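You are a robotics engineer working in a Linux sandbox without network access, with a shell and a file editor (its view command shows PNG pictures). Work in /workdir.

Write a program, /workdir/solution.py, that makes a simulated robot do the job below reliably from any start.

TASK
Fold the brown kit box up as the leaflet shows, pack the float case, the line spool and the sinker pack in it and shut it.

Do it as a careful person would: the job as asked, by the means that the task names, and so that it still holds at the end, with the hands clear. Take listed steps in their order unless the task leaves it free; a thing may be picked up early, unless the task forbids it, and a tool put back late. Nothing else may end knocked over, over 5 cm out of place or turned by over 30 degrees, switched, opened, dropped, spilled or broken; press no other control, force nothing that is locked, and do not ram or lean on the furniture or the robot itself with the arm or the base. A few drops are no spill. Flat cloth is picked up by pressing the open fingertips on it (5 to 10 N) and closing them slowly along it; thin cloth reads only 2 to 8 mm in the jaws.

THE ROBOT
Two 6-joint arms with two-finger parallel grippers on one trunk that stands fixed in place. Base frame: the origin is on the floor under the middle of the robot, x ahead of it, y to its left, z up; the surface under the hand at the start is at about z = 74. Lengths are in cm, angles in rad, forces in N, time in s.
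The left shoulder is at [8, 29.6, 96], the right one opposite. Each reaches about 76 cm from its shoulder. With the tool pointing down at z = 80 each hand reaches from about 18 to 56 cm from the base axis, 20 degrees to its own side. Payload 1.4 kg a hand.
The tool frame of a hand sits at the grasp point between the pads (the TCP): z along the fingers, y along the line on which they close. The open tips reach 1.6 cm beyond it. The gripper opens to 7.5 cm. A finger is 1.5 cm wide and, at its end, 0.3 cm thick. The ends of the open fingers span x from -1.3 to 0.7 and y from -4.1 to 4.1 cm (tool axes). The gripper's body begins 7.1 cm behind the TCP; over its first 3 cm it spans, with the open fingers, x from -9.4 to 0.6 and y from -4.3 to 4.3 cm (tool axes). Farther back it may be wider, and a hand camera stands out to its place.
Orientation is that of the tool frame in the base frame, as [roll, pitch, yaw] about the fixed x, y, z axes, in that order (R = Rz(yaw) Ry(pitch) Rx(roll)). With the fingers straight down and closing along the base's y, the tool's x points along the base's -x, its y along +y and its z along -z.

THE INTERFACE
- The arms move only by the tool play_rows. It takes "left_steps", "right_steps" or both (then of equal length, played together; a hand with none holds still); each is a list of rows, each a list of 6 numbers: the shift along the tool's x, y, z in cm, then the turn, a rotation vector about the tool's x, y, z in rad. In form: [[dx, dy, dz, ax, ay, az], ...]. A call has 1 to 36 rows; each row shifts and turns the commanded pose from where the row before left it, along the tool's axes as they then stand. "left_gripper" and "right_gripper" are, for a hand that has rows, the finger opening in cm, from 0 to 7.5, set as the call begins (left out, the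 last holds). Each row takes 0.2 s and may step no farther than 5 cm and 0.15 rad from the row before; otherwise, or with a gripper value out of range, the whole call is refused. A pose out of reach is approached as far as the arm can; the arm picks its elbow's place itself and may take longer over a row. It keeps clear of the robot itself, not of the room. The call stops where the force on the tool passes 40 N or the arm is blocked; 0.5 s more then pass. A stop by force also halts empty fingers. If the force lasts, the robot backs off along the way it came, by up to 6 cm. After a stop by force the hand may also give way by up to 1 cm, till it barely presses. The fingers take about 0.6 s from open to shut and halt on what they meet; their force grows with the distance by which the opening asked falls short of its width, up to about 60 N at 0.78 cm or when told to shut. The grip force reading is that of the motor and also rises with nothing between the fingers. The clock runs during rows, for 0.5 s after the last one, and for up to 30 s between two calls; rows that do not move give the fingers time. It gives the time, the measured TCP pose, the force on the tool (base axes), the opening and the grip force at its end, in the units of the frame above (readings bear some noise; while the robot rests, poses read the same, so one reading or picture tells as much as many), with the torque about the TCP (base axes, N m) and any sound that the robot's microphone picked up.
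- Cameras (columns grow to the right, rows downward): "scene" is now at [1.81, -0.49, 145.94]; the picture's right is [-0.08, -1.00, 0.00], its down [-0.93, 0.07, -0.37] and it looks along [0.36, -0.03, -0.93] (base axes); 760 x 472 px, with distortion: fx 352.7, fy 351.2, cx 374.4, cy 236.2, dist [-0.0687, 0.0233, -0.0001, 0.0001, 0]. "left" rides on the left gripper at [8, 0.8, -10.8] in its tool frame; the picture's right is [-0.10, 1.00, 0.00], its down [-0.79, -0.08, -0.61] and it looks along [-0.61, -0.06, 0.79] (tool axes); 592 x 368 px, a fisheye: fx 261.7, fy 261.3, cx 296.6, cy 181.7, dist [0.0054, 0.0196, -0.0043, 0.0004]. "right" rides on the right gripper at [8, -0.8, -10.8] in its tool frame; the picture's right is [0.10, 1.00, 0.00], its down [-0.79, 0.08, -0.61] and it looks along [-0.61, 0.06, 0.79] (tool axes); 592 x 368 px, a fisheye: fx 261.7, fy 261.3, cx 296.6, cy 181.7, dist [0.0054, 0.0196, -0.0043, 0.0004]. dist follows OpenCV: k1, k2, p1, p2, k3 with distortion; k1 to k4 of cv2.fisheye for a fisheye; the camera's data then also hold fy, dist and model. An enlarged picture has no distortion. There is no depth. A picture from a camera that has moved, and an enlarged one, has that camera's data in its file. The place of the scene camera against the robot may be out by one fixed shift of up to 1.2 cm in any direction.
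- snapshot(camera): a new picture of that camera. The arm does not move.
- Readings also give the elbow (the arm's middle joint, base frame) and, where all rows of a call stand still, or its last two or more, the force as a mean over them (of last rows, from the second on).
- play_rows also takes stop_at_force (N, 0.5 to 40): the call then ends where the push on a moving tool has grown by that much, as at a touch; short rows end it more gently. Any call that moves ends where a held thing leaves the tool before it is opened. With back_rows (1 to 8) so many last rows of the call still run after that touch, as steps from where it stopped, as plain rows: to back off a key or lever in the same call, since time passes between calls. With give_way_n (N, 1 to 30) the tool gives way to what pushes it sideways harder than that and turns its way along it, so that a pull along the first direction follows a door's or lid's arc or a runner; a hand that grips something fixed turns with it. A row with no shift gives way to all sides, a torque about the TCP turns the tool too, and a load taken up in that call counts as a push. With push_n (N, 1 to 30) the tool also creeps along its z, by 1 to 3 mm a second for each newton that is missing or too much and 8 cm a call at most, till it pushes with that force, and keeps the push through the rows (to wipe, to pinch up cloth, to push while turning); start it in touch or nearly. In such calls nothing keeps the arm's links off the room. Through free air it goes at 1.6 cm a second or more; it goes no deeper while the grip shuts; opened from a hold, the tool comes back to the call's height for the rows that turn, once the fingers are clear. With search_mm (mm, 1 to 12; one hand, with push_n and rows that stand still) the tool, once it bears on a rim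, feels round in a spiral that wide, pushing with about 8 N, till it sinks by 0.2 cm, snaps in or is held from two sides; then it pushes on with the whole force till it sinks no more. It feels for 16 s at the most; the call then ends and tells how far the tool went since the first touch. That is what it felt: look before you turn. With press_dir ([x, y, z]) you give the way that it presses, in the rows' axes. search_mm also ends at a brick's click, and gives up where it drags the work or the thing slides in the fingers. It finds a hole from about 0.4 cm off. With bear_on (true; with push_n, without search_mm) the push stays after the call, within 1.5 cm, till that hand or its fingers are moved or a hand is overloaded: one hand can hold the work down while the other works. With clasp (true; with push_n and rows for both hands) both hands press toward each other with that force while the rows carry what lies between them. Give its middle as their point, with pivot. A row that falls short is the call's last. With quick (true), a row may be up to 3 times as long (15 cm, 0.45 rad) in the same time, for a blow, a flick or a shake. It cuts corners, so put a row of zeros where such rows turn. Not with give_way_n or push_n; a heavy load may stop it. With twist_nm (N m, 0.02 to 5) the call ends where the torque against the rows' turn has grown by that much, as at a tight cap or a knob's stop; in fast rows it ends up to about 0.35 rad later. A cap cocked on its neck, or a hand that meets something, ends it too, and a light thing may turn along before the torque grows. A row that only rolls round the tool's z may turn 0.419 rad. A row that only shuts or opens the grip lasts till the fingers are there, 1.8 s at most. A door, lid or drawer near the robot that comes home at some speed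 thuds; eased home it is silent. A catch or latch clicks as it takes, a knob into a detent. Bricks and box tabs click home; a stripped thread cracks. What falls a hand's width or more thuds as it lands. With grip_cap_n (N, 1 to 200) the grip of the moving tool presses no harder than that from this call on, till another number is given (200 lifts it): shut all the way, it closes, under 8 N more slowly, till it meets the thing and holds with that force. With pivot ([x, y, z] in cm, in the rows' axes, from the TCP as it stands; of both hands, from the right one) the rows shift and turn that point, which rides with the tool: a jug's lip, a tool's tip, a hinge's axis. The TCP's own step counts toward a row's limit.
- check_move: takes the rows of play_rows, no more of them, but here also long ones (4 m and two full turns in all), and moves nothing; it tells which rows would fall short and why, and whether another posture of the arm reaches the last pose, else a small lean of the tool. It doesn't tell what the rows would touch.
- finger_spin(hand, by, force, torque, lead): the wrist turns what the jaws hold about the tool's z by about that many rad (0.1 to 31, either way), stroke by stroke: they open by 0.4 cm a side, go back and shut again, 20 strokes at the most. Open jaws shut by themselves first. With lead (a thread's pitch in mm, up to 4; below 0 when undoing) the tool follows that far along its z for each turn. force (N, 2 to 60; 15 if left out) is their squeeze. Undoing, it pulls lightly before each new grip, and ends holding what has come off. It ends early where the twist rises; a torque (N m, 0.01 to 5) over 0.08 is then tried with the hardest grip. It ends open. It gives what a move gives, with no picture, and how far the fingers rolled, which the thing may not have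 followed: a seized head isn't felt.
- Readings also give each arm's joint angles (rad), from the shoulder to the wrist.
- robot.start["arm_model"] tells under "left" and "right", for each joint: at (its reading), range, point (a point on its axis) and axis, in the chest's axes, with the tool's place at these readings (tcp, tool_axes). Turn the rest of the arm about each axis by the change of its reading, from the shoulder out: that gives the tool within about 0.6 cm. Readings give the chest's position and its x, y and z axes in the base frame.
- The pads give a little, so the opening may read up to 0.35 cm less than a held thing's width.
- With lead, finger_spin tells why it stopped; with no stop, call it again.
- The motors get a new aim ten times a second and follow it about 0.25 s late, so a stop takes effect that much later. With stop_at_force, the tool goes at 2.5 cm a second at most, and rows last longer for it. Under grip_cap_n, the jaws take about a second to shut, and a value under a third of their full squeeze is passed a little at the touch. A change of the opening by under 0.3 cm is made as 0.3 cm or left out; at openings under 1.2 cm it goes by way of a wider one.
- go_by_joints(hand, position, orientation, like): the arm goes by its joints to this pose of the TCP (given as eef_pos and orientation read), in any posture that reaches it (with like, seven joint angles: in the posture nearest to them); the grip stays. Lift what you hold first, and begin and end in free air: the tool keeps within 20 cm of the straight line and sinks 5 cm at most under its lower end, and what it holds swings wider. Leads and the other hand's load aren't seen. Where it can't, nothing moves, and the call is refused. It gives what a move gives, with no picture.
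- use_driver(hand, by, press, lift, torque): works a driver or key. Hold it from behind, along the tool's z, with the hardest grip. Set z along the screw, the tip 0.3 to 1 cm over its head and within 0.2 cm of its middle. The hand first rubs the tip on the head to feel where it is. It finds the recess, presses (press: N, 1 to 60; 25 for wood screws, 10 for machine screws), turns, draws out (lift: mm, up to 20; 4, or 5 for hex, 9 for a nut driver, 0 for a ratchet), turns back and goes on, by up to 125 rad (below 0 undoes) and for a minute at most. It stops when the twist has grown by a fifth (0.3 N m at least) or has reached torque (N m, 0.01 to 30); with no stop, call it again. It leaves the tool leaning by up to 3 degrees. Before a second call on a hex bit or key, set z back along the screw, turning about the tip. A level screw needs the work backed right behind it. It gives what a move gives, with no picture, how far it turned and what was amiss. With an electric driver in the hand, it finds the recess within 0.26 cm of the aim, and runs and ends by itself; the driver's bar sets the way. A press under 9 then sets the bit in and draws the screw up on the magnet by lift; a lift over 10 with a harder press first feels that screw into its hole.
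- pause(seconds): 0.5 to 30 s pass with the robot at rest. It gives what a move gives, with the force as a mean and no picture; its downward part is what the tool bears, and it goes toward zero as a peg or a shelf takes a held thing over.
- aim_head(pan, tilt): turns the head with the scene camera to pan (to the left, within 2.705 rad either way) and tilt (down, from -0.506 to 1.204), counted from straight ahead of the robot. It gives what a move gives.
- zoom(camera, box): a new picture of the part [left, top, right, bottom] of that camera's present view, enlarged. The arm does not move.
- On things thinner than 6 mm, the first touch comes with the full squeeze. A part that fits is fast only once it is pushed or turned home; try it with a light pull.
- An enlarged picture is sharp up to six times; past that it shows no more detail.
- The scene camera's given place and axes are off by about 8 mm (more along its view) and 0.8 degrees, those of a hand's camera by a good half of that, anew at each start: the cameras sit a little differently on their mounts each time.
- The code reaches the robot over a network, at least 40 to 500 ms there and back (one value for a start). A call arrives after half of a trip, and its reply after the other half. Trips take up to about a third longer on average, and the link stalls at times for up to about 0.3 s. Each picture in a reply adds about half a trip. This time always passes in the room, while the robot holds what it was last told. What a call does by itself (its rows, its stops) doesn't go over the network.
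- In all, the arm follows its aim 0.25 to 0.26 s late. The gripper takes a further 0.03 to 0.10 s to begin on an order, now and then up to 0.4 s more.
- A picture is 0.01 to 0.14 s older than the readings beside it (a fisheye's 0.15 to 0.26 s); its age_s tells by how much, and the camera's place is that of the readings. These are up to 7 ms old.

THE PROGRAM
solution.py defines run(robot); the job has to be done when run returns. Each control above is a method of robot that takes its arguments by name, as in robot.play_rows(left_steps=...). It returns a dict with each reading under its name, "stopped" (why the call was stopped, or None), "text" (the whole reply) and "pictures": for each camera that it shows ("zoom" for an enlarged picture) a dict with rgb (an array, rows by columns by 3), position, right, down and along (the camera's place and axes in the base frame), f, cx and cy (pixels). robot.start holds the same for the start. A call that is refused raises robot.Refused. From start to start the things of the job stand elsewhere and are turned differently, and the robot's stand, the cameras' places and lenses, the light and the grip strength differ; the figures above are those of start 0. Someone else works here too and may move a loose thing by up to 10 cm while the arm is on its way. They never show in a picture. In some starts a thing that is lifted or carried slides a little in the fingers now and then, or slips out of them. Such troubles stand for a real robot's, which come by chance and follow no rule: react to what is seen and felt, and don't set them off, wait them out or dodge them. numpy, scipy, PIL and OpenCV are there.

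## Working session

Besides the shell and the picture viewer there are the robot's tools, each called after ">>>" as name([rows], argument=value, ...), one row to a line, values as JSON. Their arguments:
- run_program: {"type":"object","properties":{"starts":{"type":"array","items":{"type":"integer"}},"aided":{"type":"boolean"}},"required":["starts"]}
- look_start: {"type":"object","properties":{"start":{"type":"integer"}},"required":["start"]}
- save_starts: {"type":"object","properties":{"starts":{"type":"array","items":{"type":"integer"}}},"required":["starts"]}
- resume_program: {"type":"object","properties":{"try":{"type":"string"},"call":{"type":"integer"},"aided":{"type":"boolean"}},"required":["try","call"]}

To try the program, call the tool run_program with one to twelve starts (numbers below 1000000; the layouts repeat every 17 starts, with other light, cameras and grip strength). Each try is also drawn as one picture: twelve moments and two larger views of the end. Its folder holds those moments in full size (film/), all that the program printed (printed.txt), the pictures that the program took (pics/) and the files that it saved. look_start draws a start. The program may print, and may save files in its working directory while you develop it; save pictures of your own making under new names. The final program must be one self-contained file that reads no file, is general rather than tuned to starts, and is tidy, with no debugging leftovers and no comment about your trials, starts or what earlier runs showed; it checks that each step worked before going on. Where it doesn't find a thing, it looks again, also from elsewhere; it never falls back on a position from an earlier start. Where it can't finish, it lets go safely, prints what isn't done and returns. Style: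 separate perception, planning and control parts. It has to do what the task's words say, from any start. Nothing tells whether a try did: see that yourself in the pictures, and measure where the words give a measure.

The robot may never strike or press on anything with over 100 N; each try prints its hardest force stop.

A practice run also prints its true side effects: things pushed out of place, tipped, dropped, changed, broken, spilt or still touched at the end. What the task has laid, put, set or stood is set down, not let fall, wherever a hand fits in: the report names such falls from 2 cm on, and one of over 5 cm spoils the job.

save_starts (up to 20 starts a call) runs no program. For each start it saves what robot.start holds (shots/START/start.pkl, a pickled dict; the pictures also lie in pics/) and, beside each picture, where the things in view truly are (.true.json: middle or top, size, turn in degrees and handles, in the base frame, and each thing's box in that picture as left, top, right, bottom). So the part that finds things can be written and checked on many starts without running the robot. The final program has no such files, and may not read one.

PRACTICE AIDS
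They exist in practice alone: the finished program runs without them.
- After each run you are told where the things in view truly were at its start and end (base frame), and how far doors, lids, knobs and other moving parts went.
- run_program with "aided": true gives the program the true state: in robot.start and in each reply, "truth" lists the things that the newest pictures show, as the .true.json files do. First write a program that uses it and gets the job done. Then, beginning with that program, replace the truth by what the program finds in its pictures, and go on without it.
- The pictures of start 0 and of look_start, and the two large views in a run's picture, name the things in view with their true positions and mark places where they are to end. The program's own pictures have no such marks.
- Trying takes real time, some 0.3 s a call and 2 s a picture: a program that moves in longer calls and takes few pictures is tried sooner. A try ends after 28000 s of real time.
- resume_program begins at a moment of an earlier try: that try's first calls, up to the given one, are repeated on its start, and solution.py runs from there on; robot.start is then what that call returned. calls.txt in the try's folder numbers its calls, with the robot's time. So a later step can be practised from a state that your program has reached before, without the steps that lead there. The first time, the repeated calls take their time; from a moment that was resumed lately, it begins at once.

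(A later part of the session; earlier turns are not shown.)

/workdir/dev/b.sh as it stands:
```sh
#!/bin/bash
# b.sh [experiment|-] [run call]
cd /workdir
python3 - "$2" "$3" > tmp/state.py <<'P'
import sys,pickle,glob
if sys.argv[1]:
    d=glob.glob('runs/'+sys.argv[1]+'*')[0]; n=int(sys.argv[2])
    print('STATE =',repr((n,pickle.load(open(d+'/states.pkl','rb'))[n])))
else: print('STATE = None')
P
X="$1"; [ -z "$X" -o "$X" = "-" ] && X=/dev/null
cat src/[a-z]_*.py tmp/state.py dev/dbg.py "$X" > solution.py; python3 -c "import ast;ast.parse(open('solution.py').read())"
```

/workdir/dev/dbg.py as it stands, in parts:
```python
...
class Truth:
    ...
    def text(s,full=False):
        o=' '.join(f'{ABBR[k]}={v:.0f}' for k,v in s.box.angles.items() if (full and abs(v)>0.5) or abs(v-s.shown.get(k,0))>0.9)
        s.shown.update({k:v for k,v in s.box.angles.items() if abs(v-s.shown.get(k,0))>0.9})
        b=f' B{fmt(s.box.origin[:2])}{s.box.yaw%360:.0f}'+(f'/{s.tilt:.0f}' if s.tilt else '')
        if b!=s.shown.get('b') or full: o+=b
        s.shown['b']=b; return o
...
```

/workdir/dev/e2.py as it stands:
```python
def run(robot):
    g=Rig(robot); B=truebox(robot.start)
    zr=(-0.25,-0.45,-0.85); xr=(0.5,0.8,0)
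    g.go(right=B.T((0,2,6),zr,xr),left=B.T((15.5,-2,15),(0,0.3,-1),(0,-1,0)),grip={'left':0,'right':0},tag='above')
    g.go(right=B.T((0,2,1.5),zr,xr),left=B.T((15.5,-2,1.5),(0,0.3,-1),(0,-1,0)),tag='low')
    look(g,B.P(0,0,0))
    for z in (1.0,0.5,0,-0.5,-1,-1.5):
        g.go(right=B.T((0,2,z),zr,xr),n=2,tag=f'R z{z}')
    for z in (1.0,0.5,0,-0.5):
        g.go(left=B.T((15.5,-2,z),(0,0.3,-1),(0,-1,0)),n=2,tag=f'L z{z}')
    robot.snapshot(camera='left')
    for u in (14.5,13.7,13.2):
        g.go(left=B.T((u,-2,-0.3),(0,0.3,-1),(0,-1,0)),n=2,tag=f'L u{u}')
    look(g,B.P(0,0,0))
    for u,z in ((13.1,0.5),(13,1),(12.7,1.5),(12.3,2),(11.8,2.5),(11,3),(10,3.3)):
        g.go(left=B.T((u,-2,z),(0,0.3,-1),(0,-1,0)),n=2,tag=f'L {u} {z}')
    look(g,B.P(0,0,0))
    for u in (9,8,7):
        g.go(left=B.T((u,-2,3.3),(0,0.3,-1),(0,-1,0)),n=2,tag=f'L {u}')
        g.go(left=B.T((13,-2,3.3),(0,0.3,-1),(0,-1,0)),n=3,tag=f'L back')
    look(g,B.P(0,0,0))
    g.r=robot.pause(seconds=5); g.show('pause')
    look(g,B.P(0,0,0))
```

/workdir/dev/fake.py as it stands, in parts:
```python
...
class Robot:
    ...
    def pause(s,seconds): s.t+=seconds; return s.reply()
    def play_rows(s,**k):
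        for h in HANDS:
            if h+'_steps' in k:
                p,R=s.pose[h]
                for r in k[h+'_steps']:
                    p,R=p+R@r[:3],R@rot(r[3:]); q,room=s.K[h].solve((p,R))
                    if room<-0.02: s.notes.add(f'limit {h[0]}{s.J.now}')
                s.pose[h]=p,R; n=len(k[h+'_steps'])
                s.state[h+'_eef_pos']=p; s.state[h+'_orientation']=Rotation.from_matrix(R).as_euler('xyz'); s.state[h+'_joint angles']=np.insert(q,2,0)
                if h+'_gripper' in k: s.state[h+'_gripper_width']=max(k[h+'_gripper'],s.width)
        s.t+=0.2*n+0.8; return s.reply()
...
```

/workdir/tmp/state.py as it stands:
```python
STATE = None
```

```bash
cd /workdir && tail -n +225 runs/086_start220/calls.txt | awk '{printf "%s:%.0f%s ", $1,$2,$4}' | sed 's/play_rows/p/g; s/snapshot/s/g; s/zoom/Z/g'; echo; ls runs/086_start220/pics | grep png | tail -50 | sed 's/.png//' | tr '\n' ' '; ls runs/086_start220/film; grep -n "== \|^ look" runs/083_start118/log.txt | sed -n '20,45p' | cut -c1-150
```

```text
225:480p 226:482p 227:483p 228:484p 229:486p 230:487p 231:488p 232:490p 233:491p 234:492p 235:494p 236:495p 237:501pause 238:502p 239:503p 240:505p 241:506p 242:507p 243:508p 244:509p 245:512p 246:513p 247:514p 248:516p 249:517p 250:519p 251:520p 252:521p 253:522p 254:524p 255:525p 256:526p 257:528p 258:530p 259:531p 260:532p 261:534p 262:536p 263:537p 264:538p 265:539p 266:540p 267:542p 268:543p 269:545p 270:547p 271:548p 272:549p 273:551p 274:553p 275:554p 276:555p 277:556p 278:557p 279:559p 280:560p 281:562p 282:563p 283:565p 284:566p 285:567p 286:569p 287:570p 288:571p 289:573p 290:574p 291:575p 292:577p 293:578p 294:579p 295:581p 296:582p 297:583p 298:585p 299:590pause 300:592p 301:593p 302:599p 303:600p 304:601p 305:603p 306:604p 307:605p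 308:606p 309:608p 310:610p 311:612p 312:613p 313:614p 314:616p 315:618p 316:619p 317:620p 318:621p 319:622p 320:624p 321:625p 322:627p 323:628p 324:630p 325:631p 326:632p 327:634p 328:636p 329:637p 330:638p 331:639p 332:640p 333:642p 334:644p 335:645p 336:647p 337:648p 338:649p 339:651p 340:652p 341:653p 342:655p 343:656p 344:657p 345:659p 346:660p 347:661p 348:662p 349:664p 350:665p 351:666p 352:672pause 353:674p 354:675p 355:676p 356:677p 357:678p 358:680p 359:681p 360:683p 361:684p 362:686p 363:687p 364:688p 365:690p 366:692p 367:693p 368:694p 369:695p 370:696p 371:698p 372:700p 373:701p 374:703p 375:704p 376:705p 377:707p 378:709p 379:710p 380:711p 381:712p 382:714p 383:715p 384:717p 385:718p 386:720p 387:721p 388:722p 389:724p 390:726p 391:727p 392:728p 393:729p 394:730p 395:732p 396:734p 397:735p 398:736p 399:738p 400:739p 401:740p 402:742p 403:743p 404:744p 405:745p 406:749p 407:754p 408:754Z 409:755s 410:755s 411:756s 412:756Z 413:756s 414:757s 415:757s 416:762p 417:763Z 418:763s 419:763s 420:765p 421:767p 422:768p 423:770p 424:772p 425:774p 426:774Z 427:775s 428:775s 429:776s 430:781p 431:781Z 432:782s 433:782s 434:784p 435:786p 436:786p 437:789p 438:790p 439:793p 
141_zoom 142_left 143_right 154_zoom 155_left 156_right 161_zoom 162_left 163_right 176_zoom 177_left 178_right 193_zoom 194_left 195_right 197_zoom 198_left 199_right 204_zoom 205_right 216_zoom 217_right 230_zoom 231_left 232_right 241_zoom 242_left 243_right 254_zoom 255_left 257_zoom 258_left 453_zoom 454_left 455_right 456_scene 457_zoom 458_left 459_right 460_scene 462_zoom 463_left 464_right 471_zoom 472_left 473_right 474_scene 476_zoom 477_left 478_right 00_0s.png
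01_32s.png
02_64s.png
03_109s.png
04_157s.png
05_198s.png
06_288s.png
07_366s.png
08_505s.png
09_693s.png
10_755s.png
11_793s.png
123:== 5 fold front ear- #160 293s (42.0,3.1,181) B=-1 L=8 fl=40 s+=80 w+=1 fe+=85 be+=-1 s-=83 fe-=-1 be-=-1 B[42.1 3.1]180
126: look #165 mis0 err [-0.0 -0.0 -0.0][1 -0 -0]  | prior [0.3 -0.0 0.0][0 -0 -0] L-4 fl
134:== 6 set the box down #173 323s (39.3,3.0,180) F=1 B=-2 L=10 fl=39 s+=80 w+=1 fe+=85 be+=-1 s-=83 fe-=84 be-=-1 B[39.3 3.1]180/1
139: look #180 mis0 err [0.0 -0.0 -0.1][-0 -0 0] fl+4 | prior [0.2 0.1 -0.0][-1 -0 0] 
140:== 7 fold back ear+ #180 338s (36.1,0.1,180) F=1 B=-2 L=12 fl=21 s+=80 w+=1 fe+=85 be+=-1 s-=83 fe-=84 be-=-1 B[36.2 0.1]180/1
142: look #184 mis0 err [-0.1 -0.2 -0.0][-0 -0 0]  | prior [0.0 -0.0 -0.0][-1 -0 0] fl+4
146: look #189 mis0 err [0.2 0.1 -0.0][0 -0 0] fl+5 | prior [-0.1 -0.2 0.0][0 0 0] 
152:== 8 fold back ear- #195 372s (36.0,-0.0,180) T=1 L=13 fl=21 s+=87 w+=1 fe+=85 be+=92 s-=83 fe-=84 be-=-1 B[36.1 0.1]180
156: look #200 mis0 err [-0.1 0.2 -0.0][0 -0 -0] T-4 fl+7 | prior [0.1 0.1 0.0][0 0 0] T-4 fl+5
162:== 9 fold the front wall #206 401s (36.2,-0.1,180) T=1 L=13 fl=21 s+=82 w+=1 fe+=85 be+=92 s-=87 fe-=84 be-=91 B[36.1 0.1]180
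168: look #214 mis0 err [0.1 0.1 -0.1][0 -0 0]  | prior [0.3 0.0 0.1][-1 -1 1] T-4 fl+
176: look #224 mis0 err [0.1 -0.1 -0.2][0 -0 -0] fl+5 | prior [0.2 0.2 -0.4][1 -0 -0] fl+7
185: look #235 mis0 err [-0.1 0.0 -0.0][0 -0 -0] fe+-4 | prior [0.1 -0.3 0.0][0 0 1] fl+5 fe+
186:== 10 lock the inner wall #235 444s (36.4,-0.2,179) F=51 T=1 I=1 L=13 fl=21 s+=91 w+=1 fe+=88 be+=92 s-=82 fe-=84 be-=91 B[36.3 -0.2]179
188: look #238 mis0 err [-0.1 -0.0 -0.0][0 0 -0] fl+5 fe+-4 | prior [-0.1 0.0 0.0][0 0 -0] fe+-4
225:== 11 fold the back wall #273 498s (36.4,-0.2,179) F=90 T=80 I=100 L=13 fl=21 s+=91 w+=1 fe+=90 be+=82 s-=89 fe-=90 be-=91 B[36.6 -0.2]179
229: look #279 mis0 err [-0.0 -0.0 -0.2][-0 -0 0] fl+4 be++10 | prior [0.4 0.1 0.0][-0 -0 1] fl+5 be
237: look #290 mis0 err [0.0 0.0 -0.2][0 0 -0]  | prior [-0.0 0.1 -0.2][-0 -0 -0] 
238:== 12 fold wing+ #290 525s (36.3,-0.0,180) F=90 T=81 I=100 B=33 L=19 s+=89 w+=1 fe+=90 be+=88 s-=89 fe-=90 be-=91 B[36.3 0.0]180
242: look #296 mis0 err [-0.0 -0.1 -0.3][0 0 -0]  | prior [-0.1 -0.1 -0.1][0 0 0] 
250: look #307 mis0 err [-0.1 -0.0 -0.3][-0 0 -0]  | prior [-0.2 0.0 -0.3][-0 0 0] fl+5
251:== 13 fold wing- #307 561s (41.9,0.0,164) F=90 T=80 I=100 B=32 L=18 fl=-4 s+=89 w+=93 fe+=90 be+=88 s-=89 fe-=90 be-=91 B[41.8 0.0]164/1
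254: look #312 mis0 err [0.0 0.0 -0.2][0 0 -0]  | prior [0.1 0.3 0.0][-0 -0 -0] 
262: look #323 mis0 err [-0.1 -0.0 -0.2][0 1 -0]  | prior [0.1 0.1 -0.2][0 0 0] 
263:== 14 fold the flap #323 594s (39.3,0.2,149) F=90 T=80 I=100 B=31 L=19 fl=-4 s+=89 w+=93 fe+=90 be+=88 s-=89 w-=93 fe-=90 be-=91 B[39.3 0.2]149
266: look #328 mis0 err [0.0 -0.0 -0.2][0 0 0] fl+5 | prior [-0.1 0.0 0.0][0 0 1] 
```

View /workdir/runs/086_start220/film.png

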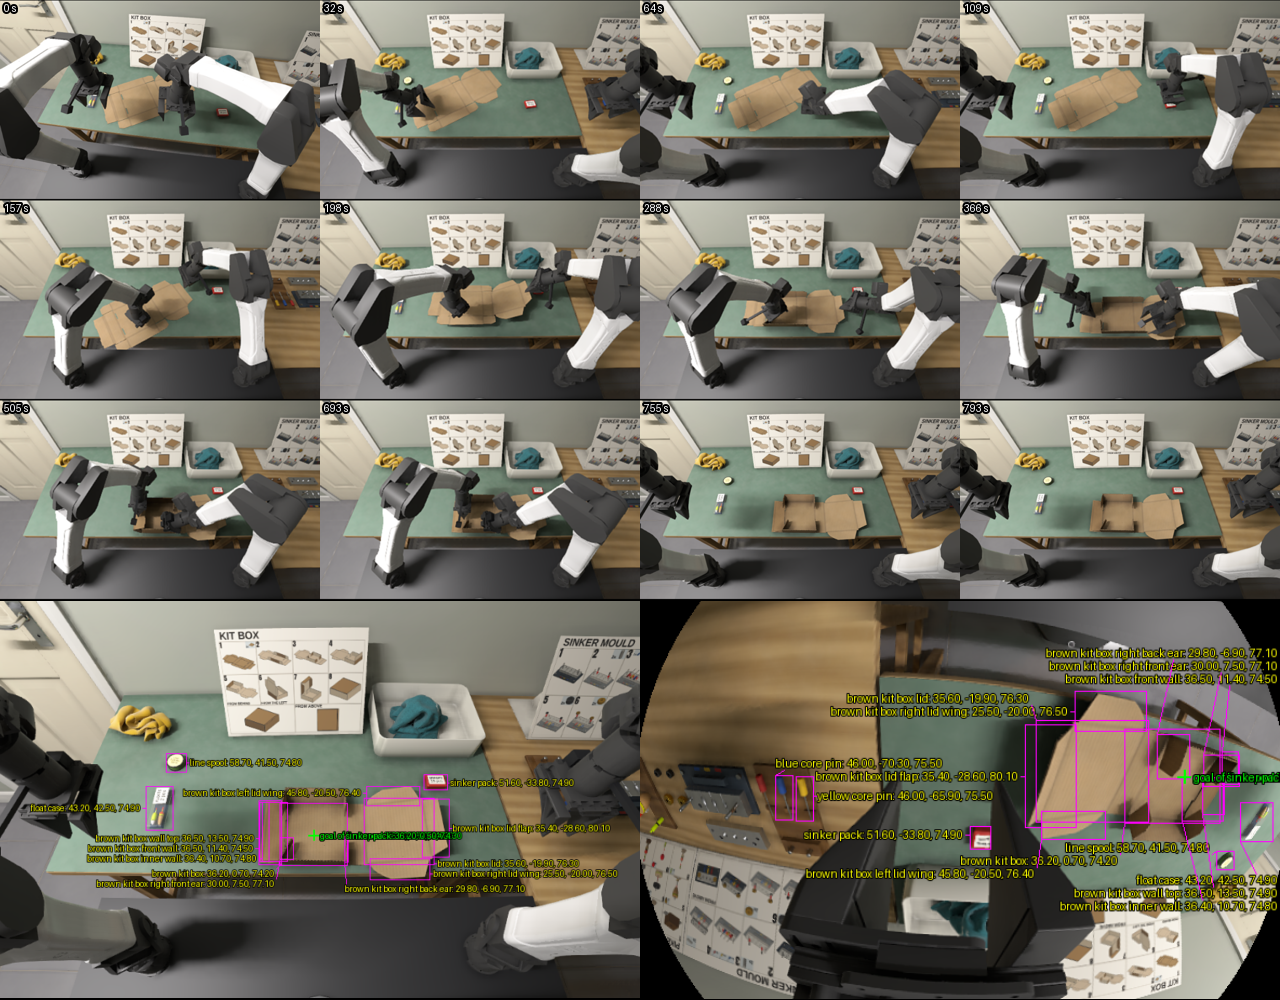

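```bash
cd /workdir && cp solution.py old/solution_086.py && dev/b.sh - && grep -n "== 10" -A42 runs/083_start118/log.txt | cut -c1-150; sed -n '200,228p' runs/086_start220/calls.txt | awk '{printf "%s:%.0f%s ", $1,$2,$4}'
```

```text
186:== 10 lock the inner wall #235 444s (36.4,-0.2,179) F=51 T=1 I=1 L=13 fl=21 s+=91 w+=1 fe+=88 be+=92 s-=82 fe-=84 be-=91 B[36.3 -0.2]179
187-  #236 446s l9[1.9 -17.5 3.9] F[0 0 -0] w4.3/0 
188- look #238 mis0 err [-0.1 -0.0 -0.0][0 0 -0] fl+5 fe+-4 | prior [-0.1 0.0 0.0][0 0 -0] fe+-4
189-  #239 453s l28[1.9 -6.3 4.6] F[0 0 -4] w4.3/2 F=90 T=64 I=13 fe+=90 s-=84 fe-=98
190-  #240 454s l3[1.8 -6.7 4.6] F[-1 -1 -3] w3.7/2 T=68 I=11 s-=85
191-  #241 455s l3[1.8 -7.1 4.5] F[-1 0 -4] w2.9/3 T=75 I=9 s-=86 fe-=97 B[36.4 -0.2]179
192-  #242 456s l3[1.8 -7.3 4.7] F[0 0 -4] w2.3/3 I=7 fe-=96
193-  #243 458s l3[1.8 -8.8 4.1] F[2 -2 -12] w2.3/3 F=75 T=96 fe+=89 s-=90 fe-=89
194-  #244 459s l3[1.9 -7.5 4.1] F[0 1 -6] w2.2/1 F=85 T=95 s-=91 fe-=101
195-  #245 460s l3[1.9 -8.1 3.9] F[-1 -5 -11] w2.3/5 I=9 fe-=95
196-  #246 461s l3[1.9 -7.6 4.0] F[0 2 -8] w2.3/2 fe-=93
197-  #247 462s l3[1.8 -8.1 3.8] F[1 -6 -13] w2.3/6 fe-=90
198-  #248 464s l3[1.9 -7.7 3.9] F[-0 3 -13] w2.3/2 I=10 fe-=89
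199-  #249 465s l3[1.9 -8.1 3.8] F[-0 -7 -13] w2.3/6 
200-  #250 466s l3[1.9 -7.7 3.8] F[-0 2 -14] w2.3/3 I=12
201-  #251 467s l3[1.9 -7.3 3.9] F[-1 6 -12] w2.6/1 T=94 I=14
202-  #252 469s l3[1.9 -6.9 3.0] F[-1 3 -8] w2.6/3 F=90 T=98 I=31 s-=90
203-  #254 476s l3[1.8 -6.5 1.9] F[-1 1 -4] w3.2/4 I=43
204-  #255 477s l3[1.7 -7.2 2.0] F[1 1 -1] w2.1/9 I=60 B[36.4 -0.0]179
205-!! 255 stopped in row 3 (left hand): the held thing left the tool; the commanded pose is now the measured one [1 1 1] [-0 0 1]
206-  #256 479s r4[8.9 3.6 2.2] F[-1 1 -24] w0.2/58  B[36.5 -0.2]179/1
207-  #257 479s l1[1.7 -7.3 1.8] F[1 1 -0] w2.1/7  B[36.5 -0.2]179
208-  #258 481s l1[1.8 -7.3 1.8] F[1 3 -2] w1.9/54 T=93 I=69
209-  #259 483s l3[1.8 -6.4 1.0] F[0 2 -3] w3.3/2 I=55
210-  #260 485s l3[1.8 -7.2 1.4] F[-1 1 1] w2.2/2 F=88 T=82 I=79 s-=88 B[36.6 -0.1]179
211-!! 260 stopped in row 3 (left hand): the held thing left the tool; the commanded pose is now the measured one [-1 1 -1] [0 -1 1]
212-  #261 486s r4[9.1 3.7 1.9] F[-1 -0 -24] w0.2/57  B[36.6 -0.2]179
213-  #262 487s l1[1.8 -7.4 1.6] F[2 -2 2] w2.2/2 
214-  #263 488s l1[1.9 -7.8 1.6] F[2 -1 0] w0.9/58 F=90 T=72 I=108
215-  #264 489s l1[1.9 -7.8 1.6] F[-1 1 0] w0.9/12 
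216-  #265 490s l3[1.7 -7.9 1.3] F[0 -1 -10] w0.9/12 T=77 I=104
217-  #266 491s l3[1.7 -7.9 1.2] F[1 -1 -15] w0.9/12 T=80 I=100 heard: click, click
218-  #267 492s l2[1.7 -7.9 1.4] F[-1 -1 -0] w0.9/13 
219-  #268 493s l1[1.6 -8.0 1.4] F[1 -0 0] w2.9/0 I=99
220-  #269 494s l3[0.3 -7.9 2.1] F[-3 1 -1] w2.9/0 
221-  #270 495s l1[0.1 -7.9 2.1] F[-0 1 -0] w0.9/58 I=100
222-  #271 496s r3[8.6 3.0 2.7] F[-0 1 -0] w0.2/58 
223-  #272 497s r1[9.0 3.6 2.3] F[0 1 1] w4.0/0 
224-  #273 498s r3[9.3 7.4 5.4] F[-0 0 1] w4.0/0 be+=82
225-== 11 fold the back wall #273 498s (36.4,-0.2,179) F=90 T=80 I=100 L=13 fl=21 s+=91 w+=1 fe+=90 be+=82 s-=89 fe-=90 be-=91 B[36.6 -0.2]179
226-  #274 500s r4[9.3 7.3 11.3] F[0 0 0] w4.0/0 
227-  #275 501s l2[0.3 -7.7 2.2] F[2 -0 1] w0.9/58  B[36.4 -0.1]180
228-  #276 506s r19[1.1 31.4 8.0] F[0 -0 -1] w7.5/0  B[36.4 -0.1]179
200:432play_rows 201:433play_rows 202:434play_rows 203:435play_rows 204:437play_rows 205:443play_rows 206:443zoom 207:444snapshot 208:444snapshot 209:446play_rows 210:448play_rows 211:449play_rows 212:450play_rows 213:454play_rows 214:462pause 215:464play_rows 216:466play_rows 217:467play_rows 218:467zoom 219:468snapshot 220:470play_rows 221:471zoom 222:471snapshot 223:478play_rows 224:479play_rows 225:480play_rows 226:482play_rows 227:483play_rows 228:484play_rows 
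```

>>> run_program(starts=[220], aided=true)

```text
start 220: the program ran to its end; ended at 836 s after 433 calls; force stops 1, the hardest at 40 N; side effects: none; picture: runs/087_start220/film.png
truly, at the start (base frame, cm): brown kit box middle [45.5, 18.1, 74.1], turned -150.0 degrees; float case middle [43.2, 42.5, 74.9], turned 2.0 degrees; brown kit box inside top [45.6, 17.9, 74.3], turned -150.0 degrees; line spool middle [58.7, 41.5, 74.8], turned -101.0 degrees; sinker pack middle [42.8, -27.9, 74.9], turned -82.0 degrees; brown kit box right front ear middle [30.5, 21.9, 74.1], turned to -0.0 degrees (shut 90.0, open 0.0); brown kit box inner wall middle [37.4, 32.4, 74.1], turned to -0.0 degrees (shut 90.0, open 0.0); brown kit box right back ear middle [41.1, 3.3, 74.1], turned to 0.0 degrees (shut 90.0, open 0.0); brown kit box wall top middle [38.8, 29.9, 74.1], turned to -0.0 degrees (shut 90.0, open 0.0); brown kit box front wall middle [40.2, 27.4, 74.1], turned to -0.0 degrees (shut 90.0, open 0.0); brown kit box right side middle [35.8, 12.5, 74.1], turned to 0.0 degrees (shut 90.0, open 0.0); brown kit box right lid wing middle [47.2, -5.4, 74.1], turned to 0.0 degrees (shut 90.0, open 0.0); brown kit box left front ear middle [49.9, 33.0, 74.1], turned to -0.0 degrees (shut 90.0, open 0.0); brown kit box back wall middle [50.9, 8.8, 74.1], turned to -0.0 degrees (shut 90.0, open 0.0); brown kit box lid middle [55.9, -0.1, 74.1], turned to 0.0 degrees (shut 90.0, open 0.0); brown kit box left side middle [55.3, 23.6, 74.1], turned to 0.0 degrees (shut 90.0, open 0.0)
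truly, at the end (base frame, cm): brown kit box middle [39.1, -2.2, 74.1], turned -180.0 degrees; yellow core pin middle [46.0, -65.9, 75.5], turned -90.0 degrees; brown kit box right back ear middle [33.4, -10.1, 76.6], turned to 89.8 degrees (shut 90.0, open 0.0); brown kit box back wall middle [39.1, -10.5, 76.7], turned to 87.6 degrees (shut 90.0, open 0.0); blue core pin middle [46.0, -70.3, 75.5], turned -90.0 degrees; brown kit box wall top middle [39.1, 5.6, 79.3], turned to 79.6 degrees (shut 90.0, open 0.0)
truly, parts that move: brown kit box right front ear turns from 90 (shut) to 0 (open) degrees: -0 at the start, -6.7 to 143.1 on the way, 89.6 at the end; brown kit box inner wall turns from 90 (shut) to 0 (open) degrees: -0 at the start, -0 to 110.6 on the way, 99.4 at the end; brown kit box right back ear turns from 90 (shut) to 0 (open) degrees: 0 at the start, -6.9 to 154.9 on the way, 89.8 at the end; brown kit box wall top turns from 90 (shut) to 0 (open) degrees: -0 at the start, -0.1 to 98.3 on the way, 79.6 at the end; brown kit box front wall turns from 90 (shut) to 0 (open) degrees: -0 at the start, -1.2 to 90.5 on the way, 89.5 at the end; brown kit box right side turns from 90 (shut) to 0 (open) degrees: 0 at the start, 0 to 139.4 on the way, 91.3 at the end; brown kit box right lid wing turns from 90 (shut) to 0 (open) degrees: 0 at the start, 0 to 155 on the way, 91.7 at the end; brown kit box left front ear turns from 90 (shut) to 0 (open) degrees: -0 at the start, -11.7 to 143.7 on the way, 89.6 at the end
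```

```bash
cd /workdir && grep -B5 -A2 "passed its limit" runs/087_start220/log.txt | cut -c1-170 | head -12; grep -n "== 9" -A48 runs/087_start220/log.txt | cut -c1-140; python3 - <<'E'
from PIL import Image, ImageDraw
fs=['254_zoom','255_left','257_zoom','258_left','453_zoom','../film/08_505s']
W,H=640,400
M=Image.new('RGB',(2*W,3*H))
for i,f in enumerate(fs):
    im=Image.open(f'runs/086_start220/pics/{f}.png').convert('RGB')
    if 'film' in f: w,h=im.size; im=im.crop((w*.3,h*.3,w*.75,h*.75))
    im=im.resize((W,H)); ImageDraw.Draw(im).text((3,3),f,fill='yellow'); M.paste(im,(i%2*W,i//2*H))
M.save('tmp/m.png')
E
```

```text
 look #64 mis0 err [-0.2 0.1 -0.0][-0 -0 -0]  | prior [0.9 0.5 0.0][0 0 1] 
  #65 144s l22[-0.0 0.1 2.9] F[0 0 -0] w0.0/40 
 look #68 mis0 err [-0.0 0.0 -0.0][-0 -0 0]  | prior [-0.2 0.1 0.0][0 0 -0] 
  #69 147s l5[0.1 0.0 0.5] F[0 -0 -0] w0.0/40 
  #70 148s l4[0.1 -0.3 0.1] F[0 -1 -2] w0.0/0 
!! 70 stopped in row 2 (left hand): the force on the tool passed its limit at 40 N (the readings are from after the  [0 -1 2] [-0 0 0]
trouble: stopped in row 2 (left hand): the force on the tool passed its limit at 40 N (the readings are from after the stop); the commanded pose is now the measured one
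  #71 149s r1[9.1 48.8 8.0] F[-0 -0 0] w5.2/0 
  #72 151s r4[9.3 48.8 12.3] F[-1 0 2] w5.2/0 
161:== 9 fold the front wall #205 436s (36.1,-0.2,180) L=13 fl=21 s+=83 w+=1 fe+=84 be+=92 s-=87 fe-=84 be-=91 B[35.9 0.1]180
162-  #206 437s l2[0.0 -11.6 0.8] F[1 -0 1] w0.0/44 
163-  #207 439s l5[0.3 -11.7 8.2] F[0 0 2] w0.0/45 
164-  #208 441s l7[-0.2 -21.1 8.2] F[-0 -0 0] w7.5/0 
165-  #209 442s r2[-4.5 8.0 3.4] F[-1 0 0] w0.2/58 s-=87 B[36.4 -0.3]178/9
166-  #210 444s l3[0.8 -20.2 1.5] F[-0 -1 -1] w7.5/0  B[36.4 -0.3]178/10
167- look #213 mis0 err [0.0 0.2 0.0][-0 -0 0]  | prior [0.4 0.1 0.0][-1 -1 1] fl+6
168-  #214 446s l5[0.1 -16.4 0.2] F[-1 0 -1] w7.5/0 
169-  #215 448s l4[0.1 -16.2 1.6] F[1 1 0] w0.2/58 F=5 T=8 I=8 L=14 B[36.4 -0.3]178/9
170-  #216 449s l1[0.1 -16.2 1.6] F[-0 0 -1] w0.2/58 
171-  #217 450s l2[0.0 -15.9 2.7] F[1 1 -1] w0.2/58 r2[-4.4 7.8 3.4] F[-1 -1 1] w0.2/58 F=11 T=12 I=12 be-=92 B[36.1 -0.1]180/1
172-  #218 451s r1[-4.4 7.8 3.4] F[-1 -0 -1] w4.0/0 s-=84
173-  #219 453s r4[-3.0 7.8 7.7] F[0 -0 0] w4.0/0 
174-  #220 459s r28[9.3 5.5 5.7] F[-0 1 -0] w4.0/0  B[36.0 -0.1]180/1
175- look #223 mis0 err [0.0 0.1 -0.2][-0 -0 0]  | prior [-0.0 0.1 -0.2][1 0 0] fl+6
176-  #224 462s r5[9.1 2.8 2.8] F[-1 0 0] w4.0/0 
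177-  #225 464s r4[9.1 2.7 2.8] F[-1 -1 -1] w0.2/58  B[36.1 -0.1]180/1
178-  #226 465s r1[9.1 2.7 2.8] F[-0 -1 1] w0.2/58 
179-  #227 466s r4[8.6 3.4 2.5] F[-2 -1 -20] w0.2/58 F=15 T=10 I=10 s+=91 B[36.0 -0.2]180
180-  #228 470s l16[0.1 -7.3 8.3] F[-4 3 3] w0.2/58 F=90 T=9 I=9 fe+=90 s-=83 fe-=91 B[35.9 -0.2]180
181-  #230 480s l8[-0.1 -11.9 7.6] F[1 -2 3] w0.2/58 F=61 T=4 I=4 fe+=89 fe-=85
182-  #231 481s l1[-0.2 -12.0 7.6] F[0 0 0] w4.0/0 F=53 T=1 I=2
183-  #232 483s l4[-0.0 -13.8 12.0] F[0 0 1] w4.0/0 F=51
184- look #234 mis0 err [-0.2 0.1 -0.0][0 -0 -0] fl+4 fe+-4 | prior [-0.1 -0.0 0.0][0 0 -0] fe+-4
185-== 10 lock the inner wall #234 483s (36.1,-0.2,180) F=51 T=1 I=1 L=14 fl=21 s+=91 w+=1 fe+=88 be+=92 s-=83 fe-=85 be-=91 B[35.9 -0.2]180
186-  #235 486s l9[1.7 -17.9 3.8] F[0 -0 -0] w4.3/0 
187- look #237 mis0 err [-0.1 0.2 0.0][-0 -0 0] fl+7 fe+-4 | prior [-0.2 0.1 0.0][0 0 -0] fl+4 fe
188-  #238 493s l28[2.0 -6.4 4.9] F[-0 1 -6] w4.3/2 F=90 T=64 I=13 fe+=90 s-=84 fe-=98
189-  #239 495s l3[2.0 -6.6 4.8] F[-1 2 -5] w3.7/3 T=69 s-=85 B[36.0 -0.2]180
190-  #240 496s l3[2.0 -6.9 4.7] F[-1 1 -5] w3.0/4 T=75 I=11 s-=87
191-  #241 498s l3[1.9 -7.3 4.6] F[2 0 -4] w2.3/7 T=84 I=9 s-=88 fe-=97
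192-  #242 499s l3[1.9 -8.2 4.3] F[1 -4 -10] w2.2/4 F=84 T=94 fe+=89 s-=90 fe-=89
193-  #243 500s l3[2.0 -7.5 4.3] F[-2 3 -8] w2.2/3 F=87 I=8 fe-=93
194-  #244 502s l3[1.9 -8.0 4.1] F[1 -6 -10] w2.3/5 T=96 I=10 fe-=89
195-  #245 503s l3[2.0 -7.6 4.1] F[-2 2 -10] w2.2/2 T=98
196-  #246 504s l3[2.0 -8.0 3.9] F[0 -6 -12] w2.3/6 I=13
197-  #247 506s l3[2.0 -7.5 4.0] F[-1 3 -11] w2.2/2 
198-  #248 507s l3[2.0 -8.1 3.8] F[0 -7 -12] w2.3/6 I=16
199-  #249 509s l3[2.0 -7.4 4.3] F[-0 1 -1] w2.3/6 I=10 B[36.1 -0.1]180
200-!! 249 stopped in row 3 (left hand): the held thing left the tool; the commanded pose is now the measured one [-0 1 1] [-0 1 0]
201-  #250 510s r4[8.9 3.6 2.2] F[1 1 -22] w0.2/58 T=97 I=8 B[36.1 -0.3]180
202-  #251 511s l2[2.1 -7.6 3.7] F[1 0 -14] w2.2/3 T=98 I=23
203-  #252 513s l3[2.0 -7.1 3.1] F[1 4 -8] w2.5/4 F=88 I=37
204-  #253 514s l3[2.1 -7.0 2.1] F[-1 2 -7] w2.4/2 I=53
205-  #255 522s l3[2.3 -6.8 0.8] F[-2 3 -3] w3.2/2 I=56 B[36.1 -0.3]179
206-  #256 523s l3[2.2 -7.5 1.0] F[-1 -1 3] w2.3/8 T=90 I=73
207-  #257 524s l1[2.3 -7.9 1.0] F[-2 2 -1] w0.8/58 F=90 T=70 I=111 s-=89 B[36.2 -0.3]179
208-  #258 526s l1[2.3 -7.9 1.0] F[1 0 2] w0.9/15 
209-  #259 528s l3[2.3 -7.9 0.8] F[-0 1 -10] w0.9/12 T=73 I=107
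```

View /workdir/tmp/m.png

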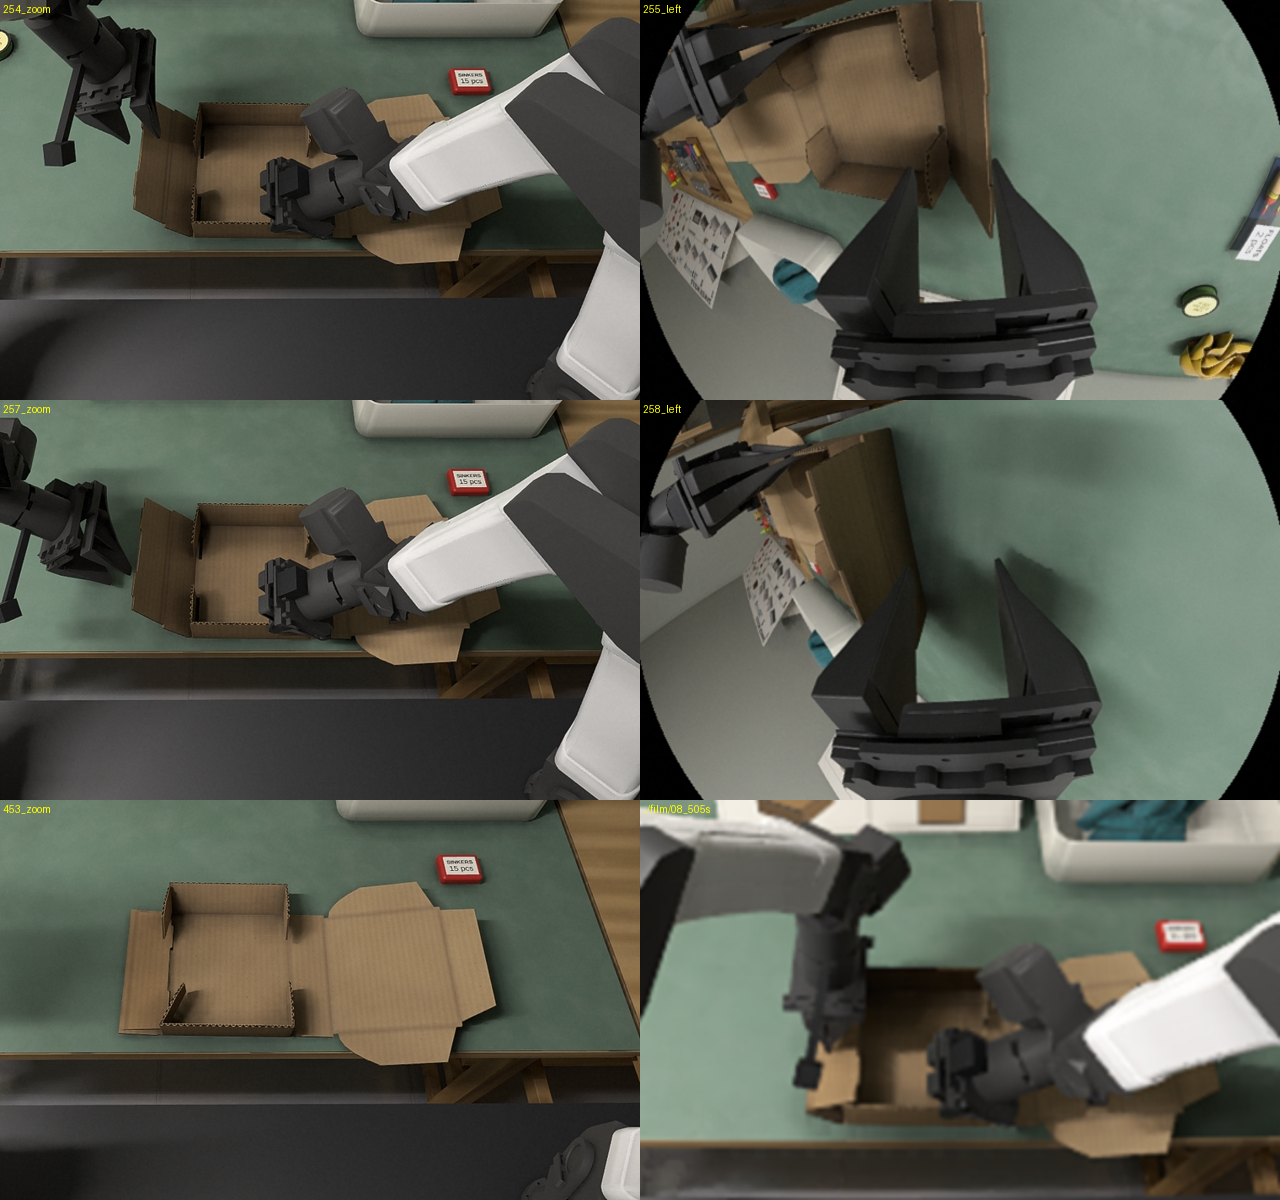

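```bash
cd /workdir && ls && wc -l src/*.py && diff <(cat src/[a-z]_*.py) old/solution_086.py && echo same && cat dev/b.sh && ls runs | tail -30
```

```text
__pycache__
dev
old
pics
runs
shots
solution.py
src
start0
tmp
   110 src/a_geom.py
   129 src/b_box.py
   382 src/c_vision.py
   120 src/d_kin.py
   887 src/e_plan.py
   119 src/f_arm.py
    32 src/g_eyes.py
   222 src/h_job.py
   167 src/i_seeing.py
   420 src/j_steps.py
    28 src/k_run.py
  2616 total
same
#!/bin/bash
# b.sh [experiment|-] [run call]
cd /workdir
python3 - "$2" "$3" > tmp/state.py <<'P'
import sys,pickle,glob
if sys.argv[1]:
    d=glob.glob('runs/'+sys.argv[1]+'*')[0]; n=int(sys.argv[2])
    print('STATE =',repr((n,pickle.load(open(d+'/states.pkl','rb'))[n])))
else: print('STATE = None')
P
X="$1"; [ -z "$X" -o "$X" = "-" ] && X=/dev/null
cat src/[a-z]_*.py tmp/state.py dev/dbg.py "$X" > solution.py; python3 -c "import ast;ast.parse(open('solution.py').read())"
083_start113
083_start114
083_start115
083_start116
083_start117
083_start118
084_start200
084_start201
084_start202
084_start203
084_start204
084_start205
084_start206
084_start207
084_start208
084_start209
085_start201
086_start210
086_start211
086_start212
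086_start213
086_start214
086_start215
086_start216
086_start217
086_start218
086_start219
086_start220
086_start221
087_start220
```

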